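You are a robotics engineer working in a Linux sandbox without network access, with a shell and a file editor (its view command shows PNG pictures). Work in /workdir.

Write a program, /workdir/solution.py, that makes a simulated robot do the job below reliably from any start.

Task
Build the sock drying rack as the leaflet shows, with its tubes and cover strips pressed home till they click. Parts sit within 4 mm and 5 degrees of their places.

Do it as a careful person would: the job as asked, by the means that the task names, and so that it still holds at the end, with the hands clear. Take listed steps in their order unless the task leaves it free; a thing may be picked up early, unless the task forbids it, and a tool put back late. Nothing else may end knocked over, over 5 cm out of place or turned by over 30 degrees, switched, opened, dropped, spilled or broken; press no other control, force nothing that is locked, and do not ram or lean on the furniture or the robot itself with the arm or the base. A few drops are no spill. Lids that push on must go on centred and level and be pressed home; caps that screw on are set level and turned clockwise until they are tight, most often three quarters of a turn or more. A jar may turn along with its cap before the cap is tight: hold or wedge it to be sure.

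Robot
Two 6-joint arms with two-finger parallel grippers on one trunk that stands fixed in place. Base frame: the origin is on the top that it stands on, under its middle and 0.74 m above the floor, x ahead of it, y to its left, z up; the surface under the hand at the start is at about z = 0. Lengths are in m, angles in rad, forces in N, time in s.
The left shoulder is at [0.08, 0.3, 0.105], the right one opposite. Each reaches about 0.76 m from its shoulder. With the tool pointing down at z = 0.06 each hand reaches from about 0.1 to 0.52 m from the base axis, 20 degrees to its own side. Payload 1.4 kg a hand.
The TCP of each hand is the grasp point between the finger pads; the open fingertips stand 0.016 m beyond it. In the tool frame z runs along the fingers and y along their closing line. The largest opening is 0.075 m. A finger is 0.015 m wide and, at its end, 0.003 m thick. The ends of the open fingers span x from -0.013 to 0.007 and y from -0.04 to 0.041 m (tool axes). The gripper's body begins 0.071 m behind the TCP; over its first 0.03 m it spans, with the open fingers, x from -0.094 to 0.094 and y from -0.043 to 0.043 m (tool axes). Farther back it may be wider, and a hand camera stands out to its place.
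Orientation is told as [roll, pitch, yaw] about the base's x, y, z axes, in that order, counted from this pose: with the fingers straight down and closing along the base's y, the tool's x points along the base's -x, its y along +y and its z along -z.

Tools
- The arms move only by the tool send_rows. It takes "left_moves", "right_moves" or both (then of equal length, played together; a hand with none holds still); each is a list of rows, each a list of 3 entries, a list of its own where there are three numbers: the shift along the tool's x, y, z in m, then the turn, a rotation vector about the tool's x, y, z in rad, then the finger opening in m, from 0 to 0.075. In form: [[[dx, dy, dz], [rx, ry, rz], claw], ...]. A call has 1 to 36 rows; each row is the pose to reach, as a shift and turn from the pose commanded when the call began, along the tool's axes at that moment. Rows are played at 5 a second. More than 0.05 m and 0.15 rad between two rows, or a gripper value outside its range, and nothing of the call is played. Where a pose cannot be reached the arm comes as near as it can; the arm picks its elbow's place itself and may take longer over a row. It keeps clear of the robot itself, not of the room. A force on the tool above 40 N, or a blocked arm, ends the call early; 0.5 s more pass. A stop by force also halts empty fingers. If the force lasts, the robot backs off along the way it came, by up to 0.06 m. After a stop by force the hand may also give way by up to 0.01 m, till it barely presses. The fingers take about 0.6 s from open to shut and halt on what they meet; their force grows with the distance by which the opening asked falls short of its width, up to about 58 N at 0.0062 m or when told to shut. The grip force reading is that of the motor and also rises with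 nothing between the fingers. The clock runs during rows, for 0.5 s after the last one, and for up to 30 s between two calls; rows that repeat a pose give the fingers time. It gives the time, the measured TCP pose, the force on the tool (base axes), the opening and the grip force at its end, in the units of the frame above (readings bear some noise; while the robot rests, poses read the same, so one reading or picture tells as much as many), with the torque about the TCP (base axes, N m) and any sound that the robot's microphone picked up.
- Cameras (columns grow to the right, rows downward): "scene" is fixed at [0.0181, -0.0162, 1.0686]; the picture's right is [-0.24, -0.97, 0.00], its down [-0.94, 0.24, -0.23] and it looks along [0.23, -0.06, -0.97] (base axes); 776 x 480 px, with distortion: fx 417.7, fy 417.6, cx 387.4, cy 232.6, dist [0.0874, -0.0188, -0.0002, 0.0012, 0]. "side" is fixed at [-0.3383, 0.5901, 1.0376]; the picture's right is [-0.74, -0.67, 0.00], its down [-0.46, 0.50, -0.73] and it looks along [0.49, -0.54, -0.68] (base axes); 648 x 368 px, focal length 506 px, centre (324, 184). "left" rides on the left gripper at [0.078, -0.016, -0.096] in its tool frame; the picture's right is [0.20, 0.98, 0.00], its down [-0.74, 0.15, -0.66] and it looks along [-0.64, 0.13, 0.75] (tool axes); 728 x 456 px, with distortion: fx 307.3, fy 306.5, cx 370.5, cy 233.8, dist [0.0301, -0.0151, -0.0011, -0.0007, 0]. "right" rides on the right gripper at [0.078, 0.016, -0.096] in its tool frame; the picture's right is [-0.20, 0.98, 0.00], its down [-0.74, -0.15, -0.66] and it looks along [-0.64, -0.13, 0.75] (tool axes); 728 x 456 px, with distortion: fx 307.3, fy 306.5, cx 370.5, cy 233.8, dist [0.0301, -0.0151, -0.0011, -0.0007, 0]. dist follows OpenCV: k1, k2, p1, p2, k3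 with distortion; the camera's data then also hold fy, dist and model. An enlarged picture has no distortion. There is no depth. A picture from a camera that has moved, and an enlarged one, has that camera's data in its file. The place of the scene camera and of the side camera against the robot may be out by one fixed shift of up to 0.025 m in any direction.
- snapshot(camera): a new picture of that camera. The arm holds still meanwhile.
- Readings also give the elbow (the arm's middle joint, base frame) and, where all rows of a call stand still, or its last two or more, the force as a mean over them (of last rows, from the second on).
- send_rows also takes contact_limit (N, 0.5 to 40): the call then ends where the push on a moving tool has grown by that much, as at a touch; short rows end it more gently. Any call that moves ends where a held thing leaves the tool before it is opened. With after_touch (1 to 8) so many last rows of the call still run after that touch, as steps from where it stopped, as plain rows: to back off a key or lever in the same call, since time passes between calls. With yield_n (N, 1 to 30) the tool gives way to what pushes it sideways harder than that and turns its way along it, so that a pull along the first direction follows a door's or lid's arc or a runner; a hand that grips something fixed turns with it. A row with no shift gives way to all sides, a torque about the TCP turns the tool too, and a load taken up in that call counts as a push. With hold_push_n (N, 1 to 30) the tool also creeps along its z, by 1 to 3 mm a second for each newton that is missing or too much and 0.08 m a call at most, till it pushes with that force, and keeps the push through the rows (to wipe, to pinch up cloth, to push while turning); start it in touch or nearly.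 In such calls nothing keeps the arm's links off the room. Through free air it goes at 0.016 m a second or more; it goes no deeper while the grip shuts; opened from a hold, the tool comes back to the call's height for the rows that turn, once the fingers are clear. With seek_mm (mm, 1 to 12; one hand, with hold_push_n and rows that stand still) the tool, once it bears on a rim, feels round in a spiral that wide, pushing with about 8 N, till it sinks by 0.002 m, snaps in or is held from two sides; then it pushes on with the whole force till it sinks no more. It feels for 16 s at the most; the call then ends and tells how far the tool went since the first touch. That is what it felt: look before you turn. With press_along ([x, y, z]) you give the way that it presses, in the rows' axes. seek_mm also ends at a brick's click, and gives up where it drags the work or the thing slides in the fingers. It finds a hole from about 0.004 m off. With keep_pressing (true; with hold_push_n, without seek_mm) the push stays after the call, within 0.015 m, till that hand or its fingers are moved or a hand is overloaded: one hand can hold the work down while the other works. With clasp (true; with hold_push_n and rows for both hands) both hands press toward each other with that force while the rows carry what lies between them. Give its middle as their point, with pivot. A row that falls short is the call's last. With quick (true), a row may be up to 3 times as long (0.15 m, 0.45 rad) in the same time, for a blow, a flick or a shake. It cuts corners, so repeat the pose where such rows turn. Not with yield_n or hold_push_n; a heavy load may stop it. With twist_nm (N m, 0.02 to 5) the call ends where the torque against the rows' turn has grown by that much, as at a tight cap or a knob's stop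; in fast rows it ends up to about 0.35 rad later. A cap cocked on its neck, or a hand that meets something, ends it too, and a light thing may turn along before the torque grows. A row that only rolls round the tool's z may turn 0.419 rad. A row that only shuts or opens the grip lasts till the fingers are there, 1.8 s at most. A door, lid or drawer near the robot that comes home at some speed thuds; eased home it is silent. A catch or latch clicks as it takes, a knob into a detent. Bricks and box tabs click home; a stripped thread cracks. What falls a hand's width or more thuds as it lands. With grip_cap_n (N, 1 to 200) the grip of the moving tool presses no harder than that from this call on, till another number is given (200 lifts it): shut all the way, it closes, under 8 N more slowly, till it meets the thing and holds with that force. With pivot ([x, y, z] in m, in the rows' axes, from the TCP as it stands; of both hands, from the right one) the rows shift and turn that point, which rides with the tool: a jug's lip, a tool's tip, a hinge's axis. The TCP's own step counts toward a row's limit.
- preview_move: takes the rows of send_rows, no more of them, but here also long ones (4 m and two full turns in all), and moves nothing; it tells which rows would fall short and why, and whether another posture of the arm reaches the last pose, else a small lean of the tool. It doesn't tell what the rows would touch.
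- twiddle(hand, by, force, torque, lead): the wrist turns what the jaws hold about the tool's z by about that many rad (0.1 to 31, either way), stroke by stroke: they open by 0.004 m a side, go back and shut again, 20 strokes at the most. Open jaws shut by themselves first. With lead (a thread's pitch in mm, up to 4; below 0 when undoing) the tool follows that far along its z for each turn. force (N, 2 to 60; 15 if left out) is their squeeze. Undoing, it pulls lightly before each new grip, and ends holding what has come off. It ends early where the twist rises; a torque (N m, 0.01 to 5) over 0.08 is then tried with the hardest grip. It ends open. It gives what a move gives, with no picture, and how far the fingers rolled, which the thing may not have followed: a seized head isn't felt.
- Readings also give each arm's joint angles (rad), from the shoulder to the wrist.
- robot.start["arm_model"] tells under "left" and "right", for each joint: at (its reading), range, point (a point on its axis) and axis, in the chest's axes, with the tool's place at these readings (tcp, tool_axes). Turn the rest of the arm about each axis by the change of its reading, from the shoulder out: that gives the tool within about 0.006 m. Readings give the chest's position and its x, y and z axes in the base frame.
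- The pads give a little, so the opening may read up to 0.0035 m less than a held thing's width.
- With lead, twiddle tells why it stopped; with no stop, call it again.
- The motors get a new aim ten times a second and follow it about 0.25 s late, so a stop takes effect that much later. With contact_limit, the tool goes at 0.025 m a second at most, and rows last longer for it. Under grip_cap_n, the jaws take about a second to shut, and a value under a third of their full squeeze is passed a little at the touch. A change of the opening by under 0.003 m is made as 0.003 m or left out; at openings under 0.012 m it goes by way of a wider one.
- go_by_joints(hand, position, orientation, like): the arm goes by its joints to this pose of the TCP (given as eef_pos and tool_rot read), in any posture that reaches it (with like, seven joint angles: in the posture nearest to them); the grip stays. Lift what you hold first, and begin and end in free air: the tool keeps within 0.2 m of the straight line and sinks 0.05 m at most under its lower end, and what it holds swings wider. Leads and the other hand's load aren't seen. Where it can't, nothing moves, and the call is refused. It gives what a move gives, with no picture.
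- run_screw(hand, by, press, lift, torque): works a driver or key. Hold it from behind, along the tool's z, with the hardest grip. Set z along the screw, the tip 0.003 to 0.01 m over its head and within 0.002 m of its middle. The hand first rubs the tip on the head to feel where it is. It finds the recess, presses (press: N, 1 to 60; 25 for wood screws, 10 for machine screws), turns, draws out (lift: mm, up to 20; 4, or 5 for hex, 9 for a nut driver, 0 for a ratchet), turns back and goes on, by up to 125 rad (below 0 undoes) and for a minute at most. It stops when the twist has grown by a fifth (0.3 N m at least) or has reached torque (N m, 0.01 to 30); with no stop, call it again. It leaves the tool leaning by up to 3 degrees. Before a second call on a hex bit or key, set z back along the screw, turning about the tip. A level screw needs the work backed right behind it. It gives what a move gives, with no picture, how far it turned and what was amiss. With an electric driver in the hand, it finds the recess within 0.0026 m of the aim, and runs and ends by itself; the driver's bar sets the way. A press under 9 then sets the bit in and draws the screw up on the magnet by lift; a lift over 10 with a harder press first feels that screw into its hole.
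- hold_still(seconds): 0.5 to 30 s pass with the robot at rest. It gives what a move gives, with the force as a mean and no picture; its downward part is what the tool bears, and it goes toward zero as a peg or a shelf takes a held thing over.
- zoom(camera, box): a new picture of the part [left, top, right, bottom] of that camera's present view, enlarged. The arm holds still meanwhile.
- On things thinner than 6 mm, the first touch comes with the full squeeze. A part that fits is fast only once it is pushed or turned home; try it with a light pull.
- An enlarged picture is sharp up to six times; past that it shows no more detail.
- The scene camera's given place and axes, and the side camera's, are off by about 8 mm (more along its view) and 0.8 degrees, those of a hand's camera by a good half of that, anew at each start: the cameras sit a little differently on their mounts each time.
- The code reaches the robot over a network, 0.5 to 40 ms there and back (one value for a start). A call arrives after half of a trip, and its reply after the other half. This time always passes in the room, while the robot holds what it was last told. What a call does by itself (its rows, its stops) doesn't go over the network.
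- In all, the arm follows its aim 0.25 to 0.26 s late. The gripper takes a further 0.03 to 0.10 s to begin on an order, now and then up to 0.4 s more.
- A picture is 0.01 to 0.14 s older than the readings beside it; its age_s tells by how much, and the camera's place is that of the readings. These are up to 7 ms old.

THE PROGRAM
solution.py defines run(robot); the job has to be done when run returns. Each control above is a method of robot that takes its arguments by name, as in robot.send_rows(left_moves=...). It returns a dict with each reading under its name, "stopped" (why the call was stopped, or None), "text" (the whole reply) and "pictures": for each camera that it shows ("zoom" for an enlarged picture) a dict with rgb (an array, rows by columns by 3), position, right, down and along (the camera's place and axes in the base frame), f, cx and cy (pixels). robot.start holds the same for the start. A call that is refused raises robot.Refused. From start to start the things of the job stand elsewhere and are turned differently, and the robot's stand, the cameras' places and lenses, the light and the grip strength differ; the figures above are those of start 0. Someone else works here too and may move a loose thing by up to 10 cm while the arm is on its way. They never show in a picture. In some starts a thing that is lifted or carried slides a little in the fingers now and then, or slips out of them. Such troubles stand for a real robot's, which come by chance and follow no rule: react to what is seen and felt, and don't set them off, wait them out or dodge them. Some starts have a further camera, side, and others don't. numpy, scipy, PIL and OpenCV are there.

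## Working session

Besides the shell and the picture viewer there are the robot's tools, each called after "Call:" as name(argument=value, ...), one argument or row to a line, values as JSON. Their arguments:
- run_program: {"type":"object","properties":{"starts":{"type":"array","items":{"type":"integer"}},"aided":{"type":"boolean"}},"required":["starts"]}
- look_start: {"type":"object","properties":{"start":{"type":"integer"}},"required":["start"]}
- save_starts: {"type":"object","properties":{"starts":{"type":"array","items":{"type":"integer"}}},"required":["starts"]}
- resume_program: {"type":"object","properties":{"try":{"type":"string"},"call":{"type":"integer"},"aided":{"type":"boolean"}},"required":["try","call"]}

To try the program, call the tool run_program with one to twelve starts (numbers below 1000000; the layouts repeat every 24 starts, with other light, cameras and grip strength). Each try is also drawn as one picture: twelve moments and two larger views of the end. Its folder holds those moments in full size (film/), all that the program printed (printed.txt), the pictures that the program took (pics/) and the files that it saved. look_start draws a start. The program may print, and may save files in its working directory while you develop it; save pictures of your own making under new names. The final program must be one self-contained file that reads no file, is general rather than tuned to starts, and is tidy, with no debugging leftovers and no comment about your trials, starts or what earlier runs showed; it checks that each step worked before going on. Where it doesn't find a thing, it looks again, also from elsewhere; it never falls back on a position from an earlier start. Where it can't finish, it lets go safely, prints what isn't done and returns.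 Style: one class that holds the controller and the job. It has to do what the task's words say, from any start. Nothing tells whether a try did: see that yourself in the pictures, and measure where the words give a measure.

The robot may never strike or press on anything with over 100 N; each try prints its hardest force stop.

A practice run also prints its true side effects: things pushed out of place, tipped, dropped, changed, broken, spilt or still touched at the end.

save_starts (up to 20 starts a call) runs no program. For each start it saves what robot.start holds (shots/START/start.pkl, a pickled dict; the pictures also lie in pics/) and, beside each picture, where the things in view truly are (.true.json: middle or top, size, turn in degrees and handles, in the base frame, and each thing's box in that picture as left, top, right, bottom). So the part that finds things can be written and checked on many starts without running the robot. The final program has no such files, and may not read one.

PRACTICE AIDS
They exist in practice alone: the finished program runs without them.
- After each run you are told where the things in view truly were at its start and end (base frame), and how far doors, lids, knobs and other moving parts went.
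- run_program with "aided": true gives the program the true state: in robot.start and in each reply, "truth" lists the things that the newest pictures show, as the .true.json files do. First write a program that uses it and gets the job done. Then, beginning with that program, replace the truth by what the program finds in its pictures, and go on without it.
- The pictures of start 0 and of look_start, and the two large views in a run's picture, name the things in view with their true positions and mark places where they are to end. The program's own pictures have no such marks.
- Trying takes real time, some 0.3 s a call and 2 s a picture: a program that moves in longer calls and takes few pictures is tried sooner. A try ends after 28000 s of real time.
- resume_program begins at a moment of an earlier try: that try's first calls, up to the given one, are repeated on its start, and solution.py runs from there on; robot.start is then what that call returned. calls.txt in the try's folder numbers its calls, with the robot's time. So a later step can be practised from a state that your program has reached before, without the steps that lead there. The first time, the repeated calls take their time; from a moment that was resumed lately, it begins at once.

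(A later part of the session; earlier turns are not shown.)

```bash
cd /workdir && ls && wc -l src/*.py && cat src/kin.py
```

```text
lay.py
lib.py
mont.py
old
pics
reach.py
runs
shots
solution.py
src
start0
t1.py
tile.py
v
   16 src/draw.py
  169 src/kin.py
  203 src/shapes.py
  258 src/vision.py
  646 total
"""Builds the sock drying rack: four tubes, two rails, six rods and two cover strips, in that order.

All poses are found by fitting edge models of the parts to the pictures. The same fits
calibrate the cameras and the arms, whose readings alone are too coarse for the push fits.
"""

import itertools
from types import SimpleNamespace

import cv2
import numpy as np
from scipy.optimize import least_squares, linear_sum_assignment
from scipy.spatial import ConvexHull
from scipy.spatial.transform import Rotation

# ---------------------------------------------------------------- poses

EX, EY, UP = np.eye(3)
TOOL_DOWN = np.diag([-1.0, 1.0, -1.0, 1.0])


def unit(v):
    v = np.asarray(v, float)
    return v / np.maximum(np.linalg.norm(v, axis=-1, keepdims=True), 1e-12)


def shifted(offset):
    offset = np.asarray(offset, float)
    T = np.tile(np.eye(4), offset.shape[:-1] + (1, 1))
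    T[..., :3, 3] = offset
    return T


def turned(axis, angle):
    """Rotation about coordinate axis 0, 1 or 2, for one angle or an array of them."""
    i, j = (axis + 1) % 3, (axis + 2) % 3
    T = np.tile(np.eye(4), np.shape(angle) + (1, 1))
    T[..., i, i] = T[..., j, j] = np.cos(angle)
    T[..., j, i] = np.sin(angle)
    T[..., i, j] = -T[..., j, i]
    return T


def inv(T):
    return np.linalg.inv(T)


def apply(T, points):
    return np.asarray(points, float) @ T[:3, :3].T + T[:3, 3]


def twist(T):
    """Shift and rotation vector of a pose, or of an array of poses."""
    return np.concatenate([T[..., :3, 3], Rotation.from_matrix(T[..., :3, :3]).as_rotvec()], -1)


def untwist(v):
    T = shifted(v[:3])
    T[:3, :3] = cv2.Rodrigues(np.array(v[3:], float))[0]
    return T


def spread(shift, turn):
    """Standard deviations of a pose, from millimetres and degrees along its own axes."""
    return np.r_[np.broadcast_to(shift, 3) * 1e-3, np.radians(np.broadcast_to(turn, 3))]


def read_pose(reply, hand):
    turn = Rotation.from_euler("xyz", reply[hand + "_tool_rot"]).as_rotvec()
    return untwist(np.r_[reply[hand + "_eef_pos"], turn]) @ TOOL_DOWN


def camera_pose(picture):
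    T = shifted(picture["position"])
    T[:3, :3] = np.array([picture["right"], picture["down"], picture["along"]]).T
    return untwist(twist(T))


# ---------------------------------------------------------------- arm model

ARM_FOOT = {"left": (0.06, 0.3, 0.105), "right": (0.06, -0.3, 0.105)}
JOINT_AXES = (2, 1, 1, 1, 0, 2)  # yaw, shoulder, elbow, wrist pitch, wrist side, roll
JOINT_PLACES = ((0, 0, 0), (0.02, 0, 0), (0, 0, 0.264), (-0.06, 0, 0.245), (0, 0, 0.0741), (0, 0, 0))
TCP_OFFSET = np.array([0.044, 0.0, 0.1661])
Q_LOW = np.array([-2.58, -1.53, 0.3, -1.532, -1.53, -2.055])
Q_HIGH = np.array([2.58, 2.05, 3.05, 1.532, 1.53, 2.055])
FRICTION = np.array([0.008, 0.018, 0.02, 0.02, 0.02, 0.015])  # rad by which a joint stops short
STIFFNESS = np.array([80.0, 80.0, 80.0, 10.0, 10.0, 10.0])  # N m per rad
MASSES = ((1, 1.47, (0, 0, 0.13)), (2, 0.98, (-0.054, 0, 0.12)), (4, 0.85, (0, 0, -0.01)), (5, 0.6, (0, 0, 0.07)))


def link_frames(q):
    """The frames of the six links and of the tool, relative to the arm's foot."""
    q = np.asarray(q, float)
    frames, T = [], np.eye(4)
    for i, (axis, place) in enumerate(zip(JOINT_AXES, JOINT_PLACES)):
        joint = turned(axis, q[..., i])
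        joint[..., :3, 3] = place
        T = T @ joint
        frames.append(T)
    return np.stack(frames + [T @ shifted(TCP_OFFSET)], -3)


def joint_angles(T):
    """The posture for tool poses given relative to the arm's foot; NaN where out of reach."""
    wrist = T[..., :3, 3] - T[..., :3, :3] @ TCP_OFFSET
    yaw = np.arctan2(wrist[..., 1], wrist[..., 0])
    L = turned(2, -yaw) @ T
    pitch = np.arctan2(L[..., 0, 2], L[..., 2, 2]) % (2 * np.pi)
    out = np.hypot(wrist[..., 0], wrist[..., 1]) - 0.02 - 0.0741 * np.sin(pitch)
    high = wrist[..., 2] - 0.0741 * np.cos(pitch)
    upper, fore = 0.264, np.hypot(0.245, 0.06)
    cosine = (out ** 2 + high ** 2 - upper ** 2 - fore ** 2) / (2 * upper * fore)
    bend = np.where(np.abs(cosine) <= 1, np.arccos(np.clip(cosine, -1, 1)), np.nan)
    shoulder = np.arctan2(out, high) - np.arctan2(fore * np.sin(bend), upper + fore * cosine)
    elbow = bend + np.arctan2(0.06, 0.245)
    return np.stack([yaw, shoulder, elbow, pitch - shoulder - elbow,
                     -np.arcsin(np.clip(L[..., 1, 2], -1, 1)), np.arctan2(L[..., 1, 0], L[..., 1, 1])], -1)


def joint_torques(frames, point, force):
    """What a force at a point asks of each joint."""
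    axes = np.stack([frames[..., i, :3, axis] for i, axis in enumerate(JOINT_AXES)], -2)
    return np.sum(axes * np.cross(point[..., None, :] - frames[..., :6, :3, 3], force), -1)


def gravity_torques(q):
    frames = link_frames(q)
    return sum(joint_torques(frames, frames[..., link, :3, :] @ np.r_[centre, 1], -9.81 * mass * UP)
               * (np.arange(6) <= link) for link, mass, centre in MASSES)


def headroom(q):
    """How far postures are from the nearest joint limit; negative beyond it."""
    return np.nan_to_num(np.minimum(q - Q_LOW, Q_HIGH - q).min(-1), nan=-1.0)


# An arm's errors: joint offsets, sag per N m of gravity, pose of its foot, pose of its tool.
ERROR_MEAN = np.r_[np.zeros(6), 0, 0.001, 0.001, 0.006, 0.006, 0, np.zeros(12)]
ERROR_SPREAD = np.r_[0.012, 0.015, 0.02, 0.03, 0.035, 0.05, 1e-4, 0.001, 0.0015, 0.005, 0.006, 1e-4,
                     spread((20, 20, 3), (0.5, 0.8, 1.2)), spread(1.2, 0.3)]


def true_frames(hand, errors, q):
    """Where the links and the tool really are for motor angles q."""
    offsets, sag, foot, tool = errors.reshape(4, 6)
    frames = shifted(ARM_FOOT[hand]) @ untwist(foot) @ link_frames(q + offsets + sag * gravity_torques(q))
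    frames[..., 6, :, :] = frames[..., 6, :, :] @ untwist(tool)
    return frames


def motor_angles(hand, errors, T):
    """The motor angles that really bring the tool to T."""
    offsets, sag, foot, tool = errors.reshape(4, 6)
    q = joint_angles(inv(shifted(ARM_FOOT[hand]) @ untwist(foot)) @ T @ inv(untwist(tool))) - offsets
    return q - sag * gravity_torques(q)


def fit_arm_errors(hand, sightings):
    """The errors that best explain where the tool was seen in various postures."""
    q, seen, covariance = (np.array(column) for column in zip(*sightings))
    whiten = inv(np.linalg.cholesky(covariance + np.diag(spread(0.5, 0.12) ** 2)))

    def misfit(x):
        model = true_frames(hand, ERROR_MEAN + x * ERROR_SPREAD, q)[:, 6]
        off = np.einsum("nij,nj->ni", whiten, twist(inv(seen) @ model))
        return np.r_[(off / (1 + np.sum(off ** 2, 1, keepdims=True) / 20) ** 0.3).ravel(), x]

    return ERROR_MEAN + least_squares(misfit, np.zeros(24), ftol=1e-4, max_nfev=30).x * ERROR_SPREAD
```

```bash
cd /workdir && cat src/shapes.py src/vision.py src/draw.py lib.py t1.py
```

```text
# ---------------------------------------------------------------- shapes of the parts

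SOCKET_X, SOCKET_Y, SOCKET_TOP, TRAY_FLOOR = 0.112, 0.076, 0.0333, 0.006
TUBE_R, TUBE_LENGTH = 0.008, 0.16
HALF_BAR, HALF_WIDTH, PEG_X, STRIP_TOP = 0.1075, 0.010, 0.0991, 0.0098
RAIL_UNDER, RAIL_NOTCH, RAIL_TOP, PEG_TOP = 0.0168, 0.0278, 0.039, 0.046
ROD_R, HALF_ROD = 0.005, 0.1312
NOTCHES = (np.arange(6) - 2.5) * 0.034
HOLDER_SLOTS = (np.arange(4) - 1.5) * 0.06
SOCKETS = list(itertools.product((-SOCKET_X, SOCKET_X), (-SOCKET_Y, SOCKET_Y)))
TEAL, YELLOW, WHITE, WOOD, DARK, GREY, STEEL, UNSEEN = range(8)


def ring(centre, axis, radius, count):
    """Points of a circle and its tangents there."""
    axis = unit(axis)
    u = unit(np.cross(axis, np.eye(3)[np.argmin(np.abs(axis))]))
    angle = np.arange(count)[:, None] * 2 * np.pi / count
    spokes = np.cos(angle) * u + np.sin(angle) * np.cross(axis, u)
    return np.asarray(centre) + radius * spokes, np.cross(axis, spokes)


def along(a, b, spacing):
    """Evenly spread points between two ends."""
    a, b = np.asarray(a, float), np.asarray(b, float)
    count = max(1, round(np.linalg.norm(b - a) / spacing))
    return a + (np.arange(count)[:, None] + 0.5) / count * (b - a)


def edge(points, tangents, colour, radius=0.0):
    """Edge samples; with a radius they lie on the outline of a cylinder round these points."""
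    rows = np.c_[points, np.broadcast_to(tangents, points.shape), np.tile([radius, colour], (len(points), 1))]
    return [("edges", rows)]


def line(a, b, colour, spacing=0.004, radius=0.0):
    return edge(along(a, b, spacing), unit(np.subtract(b, a)), colour, radius)


def circle(centre, axis, radius, colour, count=16):
    return edge(*ring(centre, axis, radius, count), colour)


def hull(corners, colour=UNSEEN):
    """A convex solid, which hides what is behind it."""
    corners = np.asarray(corners, float)
    centre = (corners.min(0) + corners.max(0)) / 2
    return [("solids", SimpleNamespace(planes=np.unique(ConvexHull(corners).equations.round(6), axis=0),
                                       centre=centre, radius=np.linalg.norm(corners - centre, axis=1).max(),
                                       colour=colour))]


def corners_of(low, high):
    return np.array(list(itertools.product(*zip(low, high))), float)


def box(low, high, colour, spacing):
    corners = corners_of(low, high)
    return sum((line(a, b, colour, spacing) for a, b in itertools.combinations(corners, 2)
                if np.count_nonzero(a != b) == 1), hull(corners, colour))


def cylinder(a, b, radius, colour, spacing=0.004, rims=(0, 1), count=16):
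    axis = np.subtract(b, a)
    pieces = hull(np.vstack([ring(end, axis, radius, 14)[0] for end in (a, b)]), colour)
    pieces += line(a, b, colour, spacing, radius) + line(a, b, colour, spacing, -radius)
    return sum((circle((a, b)[end], axis, radius, colour, count) for end in rims), pieces)


def bulk(low, high, radius=0.0):
    """A box, grown by a radius, that the arms keep clear of."""
    return [("bulk", np.r_[np.add(low, high) / 2, np.abs(np.subtract(high, low)) / 2, radius])]


def make_shape(pieces):
    def every(name):
        return [value for key, value in pieces if key == name]
    return SimpleNamespace(edges=np.vstack(every("edges") + [np.zeros((0, 8))]), solids=every("solids"),
                           bulk=np.reshape(every("bulk"), (-1, 7)))


def base_shape():
    pieces = hull(corners_of((-0.14, -0.105, 0), (0.14, 0.105, TRAY_FLOOR)))
    pieces += bulk((-0.14, -0.105, 0), (0.14, 0.105, TRAY_FLOOR))
    for s in (-1, 1):
        for rim in (((s * 0.136, -0.1, 0), (s * 0.14, 0.1, 0.016)), ((-0.135, s * 0.101, 0), (0.135, s * 0.105, 0.016))):
            pieces += hull(corners_of(*rim)) + bulk(*rim)
    for x, y in SOCKETS:
        pieces += cylinder((x, y, TRAY_FLOOR), (x, y, SOCKET_TOP), 0.014, TEAL, 0.003, count=32)
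        pieces += bulk((x - 0.01, y - 0.01, 0), (x + 0.01, y + 0.01, SOCKET_TOP - 0.004), 0.004)
    return make_shape(pieces)


def tube_shape():
    pieces = cylinder((0, 0, 0.0015), (0, 0, TUBE_LENGTH - 0.0015), TUBE_R, STEEL, 0.003, rims=())
    for z in (0, TUBE_LENGTH):
        pieces += circle((0, 0, z), UP, TUBE_R - 0.0012, STEEL)
    return make_shape(pieces + bulk((0, 0, 0.006), (0, 0, TUBE_LENGTH - 0.006), TUBE_R))


def rail_shape():
    pieces = hull(corners_of((-HALF_BAR, -HALF_WIDTH, RAIL_UNDER), (HALF_BAR, HALF_WIDTH, RAIL_NOTCH)), TEAL)
    pieces += bulk((-HALF_BAR, -HALF_WIDTH, RAIL_UNDER), (HALF_BAR, HALF_WIDTH, RAIL_TOP))
    outline, bevel, half_notch = [], 0.0018, 0.0056
    for a, b in zip(np.r_[-HALF_BAR, NOTCHES + half_notch], np.r_[NOTCHES - half_notch, HALF_BAR]):
        tooth = [(a, RAIL_NOTCH), (a, RAIL_TOP - bevel), (a + bevel, RAIL_TOP),
                 (b - bevel, RAIL_TOP), (b, RAIL_TOP - bevel), (b, RAIL_NOTCH)]
        pieces += hull([(x, y, z) for x, z in tooth for y in (-HALF_WIDTH, HALF_WIDTH)], TEAL)
        outline += tooth
    outline[0], outline[-1] = (-HALF_BAR, RAIL_UNDER), (HALF_BAR, RAIL_UNDER)
    for (x0, z0), (x1, z1) in zip(outline, outline[1:] + outline[:1]):
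        pieces += line((x0, -HALF_WIDTH, z0), (x0, HALF_WIDTH, z0), TEAL, 0.007)
        if np.hypot(x1 - x0, z1 - z0) > 2 * bevel:
            pieces += sum((line((x0, y, z0), (x1, y, z1), TEAL) for y in (-HALF_WIDTH, HALF_WIDTH)), [])
    for s in (-1, 1):
        pieces += cylinder((s * SOCKET_Y, 0, 0), (s * SOCKET_Y, 0, RAIL_UNDER), 0.0135, TEAL, count=24)
        pieces += bulk((s * SOCKET_Y - 0.012, -0.012, 0), (s * SOCKET_Y + 0.012, 0.012, RAIL_UNDER))
        pieces += cylinder((s * PEG_X, 0, RAIL_TOP), (s * PEG_X, 0, PEG_TOP), 0.0028, TEAL, rims=(1,), count=10)
        pieces += bulk((s * PEG_X, 0, RAIL_TOP), (s * PEG_X, 0, PEG_TOP - 0.002), 0.003)
    return make_shape(pieces)


def rod_shape():
    neck = HALF_ROD - 0.0064
    pieces = cylinder((-neck, 0, 0), (neck, 0, 0), ROD_R, WHITE, 0.008, rims=())
    for s in (-1, 1):
        pieces += cylinder((s * neck, 0, 0), (s * HALF_ROD, 0, 0), 0.0072, WHITE, 0.003)
    return make_shape(pieces + bulk((-neck, 0, 0), (neck, 0, 0), ROD_R))


def strip_shape():
    ends = (-HALF_BAR, -HALF_WIDTH, 0), (HALF_BAR, HALF_WIDTH, STRIP_TOP)
    pieces = box(*ends, YELLOW, 0.003) + bulk(*ends)
    for s in (-1, 1):
        pieces += circle((s * PEG_X, 0, STRIP_TOP), UP, 0.0035, YELLOW)
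    return make_shape(pieces)


def holder_shape():
    ends = (-0.115, -0.03, 0), (0.115, 0.03, 0.032)
    return make_shape(box(*ends, WOOD, 0.006) + bulk(*ends))


def rest_shape():
    pieces = bulk((-0.08, -0.1075, 0), (0.08, 0.1075, 0.008))
    return make_shape(sum((bulk((s * 0.055, -0.1075, 0), (s * 0.075, 0.1075, 0.025)) for s in (-1, 1)), pieces))


def finger_shape(side):
    """A finger, in the tool's frame when the hand is shut."""
    outline = np.array([(-43.3, 0.9, -31.7), (-15.5, -0.9, -0.9), (-3.4, -0.9, 12.7), (6.5, -0.8, 13),
                        (7.5, 1.6, 12.9), (7.7, 6.3, -14.1), (8, 20.9, -50)])
    waist = [(8, 0.3, -14), (-27.3, -0.1, -14), (-26, 5, -14), outline[5]]
    root = [(9, 3, -60), (8, 21, -60), (-66, 2.5, -57), (-66, 20, -57), outline[0], outline[6]]
    heel = [(x, y, z) for y in (4, 22) for x, z in ((-48, -36), (-96, -52), (-96, -60), (-48, -60))]
    scale = np.array([1, side, 1]) * 1e-3
    pieces = sum((hull(np.array(part) * scale, DARK) for part in ([*outline[1:5], *waist], waist + root, heel)), [])
    return make_shape(sum((line(a * scale, b * scale, DARK, 0.0025) for a, b in zip(outline, outline[1:])), pieces))


def link_shapes(eye):
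    """What hides the view on each link of an arm, and on its tool with the camera at `eye`."""
    extents = {0: [((-0.04, -0.04, -0.105), (0.05, 0.04, 0.04))],
               1: [((-0.035, -0.04, 0), (0.035, 0.04, 0.3))],
               2: [((-0.095, -0.05, -0.04), (0.035, 0.05, 0.08)), ((-0.09, -0.036, 0.08), (-0.03, 0.036, 0.28))],
               3: [((-0.08, -0.036, -0.03), (0.035, 0.036, 0.11))],
               6: [((-0.096, -0.048, -0.088), (0.008, 0.048, -0.06)), ((-0.092, -0.032, -0.2), (-0.012, 0.032, -0.088)),
                   ((-0.02, eye[1] - 0.008, -0.125), (0.07, eye[1] + 0.008, -0.108)),
                   (eye + (-0.01, -0.016, -0.03), eye + (0.028, 0.016, 0.008))]}
    return {link: make_shape(sum((hull(corners_of(*ends)) for ends in boxes), [])) for link, boxes in extents.items()}


SHAPES = {"base": base_shape(), "tube": tube_shape(), "rail": rail_shape(), "rod": rod_shape(),
          "strip": strip_shape(), "holder": holder_shape(), "rest": rest_shape()}
SERIALS = itertools.count()


def make_thing(kind, local, parent=None, play=None, shape=None):
    """Something rigid, placed in its parent's frame; `play` tells how far that may be wrong."""
    return SimpleNamespace(serial=next(SERIALS), kind=kind, local=local, parent=parent, play=play,
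                           shape=shape or SHAPES.get(kind), seat=None)


def where(thing):
    return thing.local if thing.parent is None else where(thing.parent) @ thing.local


def put(thing, world_pose, parent, play):
    thing.local = world_pose.copy() if parent is None else inv(where(parent)) @ world_pose
    thing.parent, thing.play = parent, play


def lineage(thing):
    return [thing] + (lineage(thing.parent) if thing.parent else [])


def extent(thing):
    """World points that enclose a thing."""
    rows = thing.shape.bulk
    reach = rows[:, 3:6] + rows[:, 6:]
    return apply(where(thing), corners_of((rows[:, :3] - reach).min(0), (rows[:, :3] + reach).max(0)))


# ---------------------------------------------------------------- seeing

def ramp(x, low, high):
    return np.clip((x - low) / (high - low), 0, 1)


def table_colour(picture):
    """The colour that the wooden top has in this camera."""
    pixels = picture["rgb"][::4, ::4].reshape(-1, 3) + 1.0
    red, warm = np.log(pixels[:, 0] / pixels[:, 1]), np.log(pixels[:, 1] / pixels[:, 2])
    wooden = (red > 0.12) & (red < 0.48) & (warm > 0.2) & (warm < 0.65)
    pixels = pixels[wooden] if wooden.sum() > 50 else pixels
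    return np.median(pixels[pixels[:, 1] >= np.percentile(pixels[:, 1], 40)], 0)


def likeness(rgb, colour):
    """How much pixels, given relative to the table's colour, look like a material (0 to 1)."""
    log = np.log(np.maximum(rgb, 1e-3))
    green, warm, light = log[..., 1] - log[..., 0], log[..., 1] - log[..., 2], log[..., 1]
    if colour == TEAL:
        return ramp(green + 0.5 * warm, 0.16, 0.34) * ramp(green, 0.15, 0.25)
    if colour == YELLOW:
        return ramp(warm + 0.4 * light, 0.18, 0.36) * ramp(warm, 0.05, 0.15) * ramp(green, -0.4, -0.3)
    if colour == WHITE:
        return ramp(light - 1.5 * warm, 0.25, 0.55) * ramp(warm, 0.02, -0.08) * ramp(green, 0.45, 0.35)
    if colour == WOOD:
        return ramp(light + 3 * green, -0.4, -0.7) * ramp(green, 0.05, -0.03) * ramp(green, -0.55, -0.4)
    if colour == DARK:
        return ramp(light, -0.3, -0.55) * ramp(green, 0.5, 0.35)
    if colour == GREY:
        return ramp(green - warm, 0.22, 0.4) * ramp(light, 0.35, 0.15)
    return np.ones_like(light)


def make_view(picture, camera):
    """A picture, prepared for fitting, with the camera (a thing) that took it."""
    rgb = cv2.GaussianBlur(picture["rgb"].astype(np.float32), (0, 0), 0.8)
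    return SimpleNamespace(camera=camera, rgb=(rgb + 8) / (np.float32(camera.table) + 8),
                           size=np.array(rgb.shape[1::-1]), centre=np.array([picture["cx"], picture["cy"]]),
                           focal=np.array([picture["f"], picture.get("fy", picture["f"])]),
                           lens=np.asarray(picture.get("dist", np.zeros(5)), float))


def project(view, points):
    """Pixels and depths of world points."""
    local = apply(inv(where(view.camera)), points)
    depth = local[..., 2]
    x, y = np.moveaxis(local[..., :2], -1, 0) / np.maximum(depth, 1e-3)
    k1, k2, p1, p2, k3 = view.lens
    r2 = np.minimum(x * x + y * y, 2.5)
    gain = 1 + r2 * (k1 + r2 * (k2 + r2 * k3)) + 2 * np.clip(p1 * y + p2 * x, -0.01, 0.01)
    return np.stack([x * gain + p2 * r2, y * gain + p1 * r2], -1) * view.focal + view.centre, depth


def in_picture(view, pixels, depth):
    return (depth > 0.02) & np.all((pixels > 3) & (pixels < view.size - 4), axis=-1)


def colours_at(view, pixels):
    return cv2.remap(view.rgb, pixels.astype(np.float32), None, cv2.INTER_LINEAR, borderMode=cv2.BORDER_REPLICATE)


def cast(things, eye, targets):
    """Distance to, and colour of, what the rays from the eye through the targets meet first."""
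    rays = unit(targets - eye)
    reach, colour = np.full(len(rays), np.inf), np.full(len(rays), UNSEEN)
    for thing in things:
        T = where(thing)
        local_eye, local_rays = apply(inv(T), eye), rays @ T[:3, :3]
        for solid in thing.shape.solids:
            way = solid.centre - local_eye
            outside = way @ way - solid.radius ** 2
            near = np.flatnonzero(local_rays @ way > (np.sqrt(outside) if outside > 0 else -np.inf))
            if len(near):
                slope = local_rays[near] @ solid.planes[:, :3].T
                slope[np.abs(slope) < 1e-9] = 1e-9
                cut = -(solid.planes @ np.r_[local_eye, 1]) / slope
                entry, leave = np.where(slope < 0, cut, -np.inf).max(1), np.where(slope > 0, cut, np.inf).min(1)
                first = (entry > 0) & (entry < leave) & (entry < reach[near])
                reach[near[first]], colour[near[first]] = entry[first], solid.colour
    return reach, colour


def keep_samples(group, which):
    for name in ("points", "tangents", "across", "colours", "outline"):
        setattr(group, name, getattr(group, name)[which])
    return group


def edges_in_picture(view, thing):
    """The group of a thing's edge samples that fall into a view, in the thing's frame."""
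    rows = thing.shape.edges
    points, tangents, radii = rows[:, :3], rows[:, 3:6], rows[:, 6:7]
    eye = apply(inv(where(thing)), where(view.camera)[:3, 3])
    across = unit(np.cross(tangents, points - eye))
    toward = np.cross(tangents, across)
    lean = np.clip(np.abs(radii) / np.maximum(np.sum((eye - points) * toward, 1, keepdims=True), 1e-6), 0, 1)
    points = points + radii * np.sqrt(1 - lean ** 2) * across + np.abs(radii) * lean * toward
    group = SimpleNamespace(view=view, thing=thing, points=points, tangents=tangents, across=across,
                            colours=rows[:, 7].astype(int), outline=np.zeros(len(rows), bool))
    return keep_samples(group, in_picture(view, *project(view, apply(where(thing), points))))


def visible_edges(view, things, occluders):
    """Groups of edge samples that nothing hides; `outline` marks those that border another colour."""
    eye = where(view.camera)[:3, 3]
    groups = [g for g in (edges_in_picture(view, thing) for thing in things) if len(g.points)]
    if not groups:
        return []
    targets = []
    for g in groups:
        T = where(g.thing)
        gap = np.maximum(0.0008, 1.5 * np.linalg.norm(apply(T, g.points) - eye, axis=1) / view.focal[0])[:, None]
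        targets.append(np.stack([apply(T, g.points + k * gap * g.across) for k in (0, -1, 1)], 1))
    cuts = np.cumsum([len(t) for t in targets])[:-1]
    hits = [np.split(column.reshape(-1, 3), cuts) for column in cast(occluders, eye, np.vstack(targets).reshape(-1, 3))]
    for g, target, reach, colour in zip(groups, targets, *hits):
        ahead = np.linalg.norm(target[:, :1] - eye, axis=2) - reach
        own = colour[:, 1:] == g.colours[:, None]
        hidden = (ahead[:, 0] > 0.0015) | np.any(~own & (ahead[:, 1:] > 0.004), axis=1)
        g.outline = own[:, 0] != own[:, 1]
        g.across = np.where(own[:, :1], g.across, -g.across)
        keep_samples(g, ~hidden & own.any(1))
    return [g for g in groups if len(g.points)]


def locate_samples(g):
    """Projects a group's samples; their normals point out of the thing."""
    g.world = apply(where(g.thing), g.points)
    steps = apply(where(g.thing), g.points + 1e-4 * np.array([g.tangents, g.across]))
    g.pixels, depth = project(g.view, g.world)
    g.depth = np.maximum(depth, 0.01)
    tangent, outward = project(g.view, steps)[0] - g.pixels
    normals = unit(tangent)[:, ::-1] * [1, -1]
    g.normals = normals * np.where(np.sum(normals * outward, 1) < 0, -1, 1)[:, None]
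    g.noise = np.hypot(0.4, 0.00015 * g.view.focal[0] / g.depth)


def sample_slopes(g, free):
    """Pixels by which each sample moves along its normal per small motion of each free thing."""
    camera = where(g.view.camera)
    local = apply(inv(camera), g.world)
    slope = np.c_[g.normals, -np.sum(g.normals * local[:, :2], 1) / g.depth]
    slope = slope * (g.view.focal[0] / g.depth)[:, None] @ camera[:3, :3].T
    J = np.zeros((len(local), 6 * len(free)))
    seen, seeing = lineage(g.thing), lineage(g.view.camera)
    for i, thing in enumerate(free):
        sign = (thing in seen) - (thing in seeing)
        if sign:
            T = where(thing)
            J[:, 6 * i:6 * i + 6] = sign * np.c_[slope @ T[:3, :3], np.cross(g.world - T[:3, 3], slope) @ T[:3, :3]]
    return J


def match_samples(g, reach):
    """Finds each sample's edge in the picture, within `reach` pixels along its normal."""
    step = np.maximum(reach / 11, 0.7)[:, None]
    offsets = np.arange(-14, 15) * step
    rgb = colours_at(g.view, g.pixels[:, None] + offsets[..., None] * g.normals[:, None])
    change = np.linalg.norm(rgb[:, 2:] - rgb[:, :-2], axis=2)
    before, peak, after = change[:, 1:-3], change[:, 2:-2], change[:, 3:-1]
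    contrast = peak / (0.3 + rgb[:, 3:-3].mean(2))
    like = np.ones(offsets.shape)
    for colour in np.unique(g.colours):
        like[g.colours == colour] = likeness(rgb[g.colours == colour], colour)
    inner, outer = like[:, :-6], like[:, 6:]
    plain = (~g.outline | (g.colours == STEEL))[:, None]
    fitting = np.where(plain, np.maximum(inner, outer), inner * (1 - 0.9 * outer))
    offsets = offsets[:, 3:-3]
    score = fitting * contrast / (contrast + 0.08) * (contrast > 0.035) * (peak >= before) * (peak > after)
    score *= np.exp(-0.7 * (offsets / reach[:, None]) ** 2) * (np.abs(offsets) <= reach[:, None])
    best = np.arange(len(score)), score.argmax(1)
    bend = np.minimum(before[best] - 2 * peak[best] + after[best], -1e-6)
    g.miss = offsets[best] + np.clip(0.5 * (before[best] - after[best]) / bend, -0.5, 0.5) * step[:, 0]
    g.found = score[best] > 0.12


def fit_edges(views, things, free, occluders, rounds=9):
    """Moves the free things, within their play, till the edges of `things` match the views."""
    priors = np.array([thing.local for thing in free])
    play = np.concatenate([thing.play for thing in free])
    for k, share in enumerate(np.r_[np.geomspace(2.5, 0.1, rounds - 2), 0, 0]):
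        if k % 3 == 0 or k == rounds - 2:
            groups = [g for view in views for g in visible_edges(view, things, occluders)]
        rows = [np.zeros((0, len(play) + 1))]
        for g in groups:
            locate_samples(g)
            J = sample_slopes(g, free)
            doubt = np.minimum(share * np.linalg.norm(J * play, axis=1), 90)
            match_samples(g, np.maximum(doubt, 6 * g.noise))
            close = doubt * g.depth / g.view.focal[0] < 0.002
            noise = np.hypot(g.noise, doubt / 6) * np.where(g.outline, 1, 1.5)
            rows.append((np.c_[J, g.miss] / noise[:, None])[g.found & (g.outline | close)])
        rows = np.vstack(rows)
        J, miss = rows[:, :-1], rows[:, -1]
        drift = twist(inv(priors) @ np.array([thing.local for thing in free])).ravel()
        step = np.zeros(len(play))
        for _ in range(5):
            weight = 0.2 / (1 + ((miss - J @ step) / 2.5) ** 2) ** 2
            information = (J.T * weight) @ J + np.diag(play ** -2.0)
            step = np.linalg.solve(information, J.T @ (weight * miss) - drift / play ** 2)
        for thing, motion in zip(free, step.reshape(-1, 6)):
            thing.local = thing.local @ untwist(motion)
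    return SimpleNamespace(views=views, groups=groups, free=free, covariance=inv(information))


def support(fit, things=None, camera=None):
    """The share of the outline samples that lie on an edge of the picture, and their count."""
    hits = [(g.found & (np.abs(g.miss) < 3.5 * g.noise))[g.outline] for g in fit.groups
            if (things is None or g.thing in things) and (camera is None or camera is g.view.camera)]
    hits = np.concatenate(hits + [np.zeros(0, bool)])
    return hits.sum() / max(len(hits), 1), len(hits)


def covariance_of(fit, thing):
    i = 6 * fit.free.index(thing)
    return fit.covariance[i:i + 6, i:i + 6]


MAP_STEP = 0.0025
MAP_X, MAP_Y = np.arange(-0.12, 0.8, MAP_STEP), np.arange(-1.05, 1.05, MAP_STEP)


def top_map(view, height):
    """The picture as seen from straight above on a level plane, and which cells it covers."""
    x, y = np.meshgrid(MAP_X, MAP_Y, indexing="ij")
    pixels, depth = project(view, np.stack([x, y, np.full_like(x, height)], -1))
    return colours_at(view, pixels), in_picture(view, pixels, depth)


def match_bars(view, colour, height, length, width, rows=(0,), count=6):
    """The likeliest places (score, x, y, heading) for parallel bars of one colour lying level."""
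    rgb, covered = top_map(view, height)
    like = np.float32(likeness(rgb, colour) * covered)
    half = int(np.hypot(length / 2, width / 2 + max(rows)) / MAP_STEP) + 6
    dx, dy = np.mgrid[-half:half + 1, -half:half + 1] * MAP_STEP
    best, headings = np.full(like.shape, -1, np.float32), np.zeros(like.shape)
    for heading in np.radians(np.arange(0, 180, 3.0)):
        u, v = dx * np.cos(heading) + dy * np.sin(heading), dy * np.cos(heading) - dx * np.sin(heading)
        beside = np.min([np.abs(v - row) for row in rows], 0) - width / 2
        beyond = np.abs(u) - length / 2
        out = np.maximum(beside, beyond)
        inside = ramp(out, 0.001, -0.001)
        border = ramp(out, 0.001, 0.004) * (out < 0.012) * np.where(beside < 0, 4, 1)
        score = cv2.filter2D(like, -1, np.float32(inside / inside.sum() - border / border.sum()),
                             borderType=cv2.BORDER_CONSTANT)
        headings[score > best] = heading
        best = np.maximum(best, score)
    places = []
    for _ in range(count):
        i, j = np.unravel_index(best.argmax(), best.shape)
        places.append((best[i, j], MAP_X[i], MAP_Y[j], headings[i, j]))
        dx, dy, heading = MAP_X[:, None] - MAP_X[i], MAP_Y - MAP_Y[j], headings[i, j]
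        best[(np.abs(dx * np.cos(heading) + dy * np.sin(heading)) < 0.7 * length)
             & (np.abs(dy * np.cos(heading) - dx * np.sin(heading)) < 0.8 * width + 0.006)] = -1
    return places

np.set_printoptions(precision=2,suppress=True,linewidth=170)
def draw(fit,view,scale=1):
    im=np.clip(view.rgb*np.array([150,115,85]),0,255).astype(np.uint8)[...,::-1].copy()
    im=cv2.resize(im,None,fx=scale,fy=scale)
    for e in fit.groups:
        if e.view is not view: continue
        for p,f,m,o,n in zip(e.pixels,e.found,e.miss,e.outline,e.noise):
            c=((0,255,0) if o else (255,255,0)) if f and abs(m)<3.5*n else ((0,0,255) if o else (255,0,255))
            if abs(p).max()<5000: cv2.circle(im,tuple((((p+.5)*scale-.5)*16).astype(int).tolist()),12,c,-1,cv2.LINE_AA,4)
    return im
def tile(ims,cols,name='v/a.png',sc=1):
    H=max(i.shape[0] for i in ims);W=max(i.shape[1] for i in ims)
    ims=[cv2.copyMakeBorder(i,0,H-i.shape[0],0,W-i.shape[1],0) for i in ims]
    while len(ims)%cols: ims.append(ims[0]*0)
    cv2.imwrite(name,cv2.resize(np.vstack([np.hstack(ims[i:i+cols]) for i in range(0,len(ims),cols)]),None,fx=sc,fy=sc,interpolation=cv2.INTER_AREA))
import pickle,sys,time,json,os
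PARTS=[f for f in ('kin','shapes','vision','plan','main') if os.path.exists(f'/workdir/src/{f}.py')]
for _f in PARTS: exec(compile(open(f'/workdir/src/{_f}.py').read(),f'/workdir/src/{_f}.py','exec'))
exec(open('/workdir/src/draw.py').read())
def load(s): return pickle.load(open(f'/workdir/shots/{s}/start.pkl','rb'))
from lib import *
from lay import things
for s in range(24):
    p=load(s)['pictures']['scene'];c=make_thing('camera',camera_pose(p));c.table=table_colour(p);v=make_view(p,c);T=things(s);t0=time.time()
    cen=lambda n:[np.array(t['centre'][:2]) for t in T if t['name']==n]
    o=f'{s:2d} {c.table}'
    for n,tr,a in(('B',cen('rack base'),(GREY,.01,.28,.21,(0,),2)),('R',cen('notched rail'),(TEAL,.03,.215,.022,(0,),3)),('S',cen('cover strip'),(YELLOW,.008,.215,.02,(0,),3)),('H',[np.mean(cen('upright tube'),0)],(WOOD,.022,.23,.062,(0,),2)),('D',[np.mean(cen('drying rod'),0)],(WHITE,.024,.262,.009,NOTCHES,2))):
        o+=f' {n}:'+' '.join(f'{r[0]:.2f}/{min(999,min(np.linalg.norm(t-r[1:3]) for t in tr)*1000):<3.0f}' for r in match_bars(v,*a))
    print(o,round(time.time()-t0,1))
```

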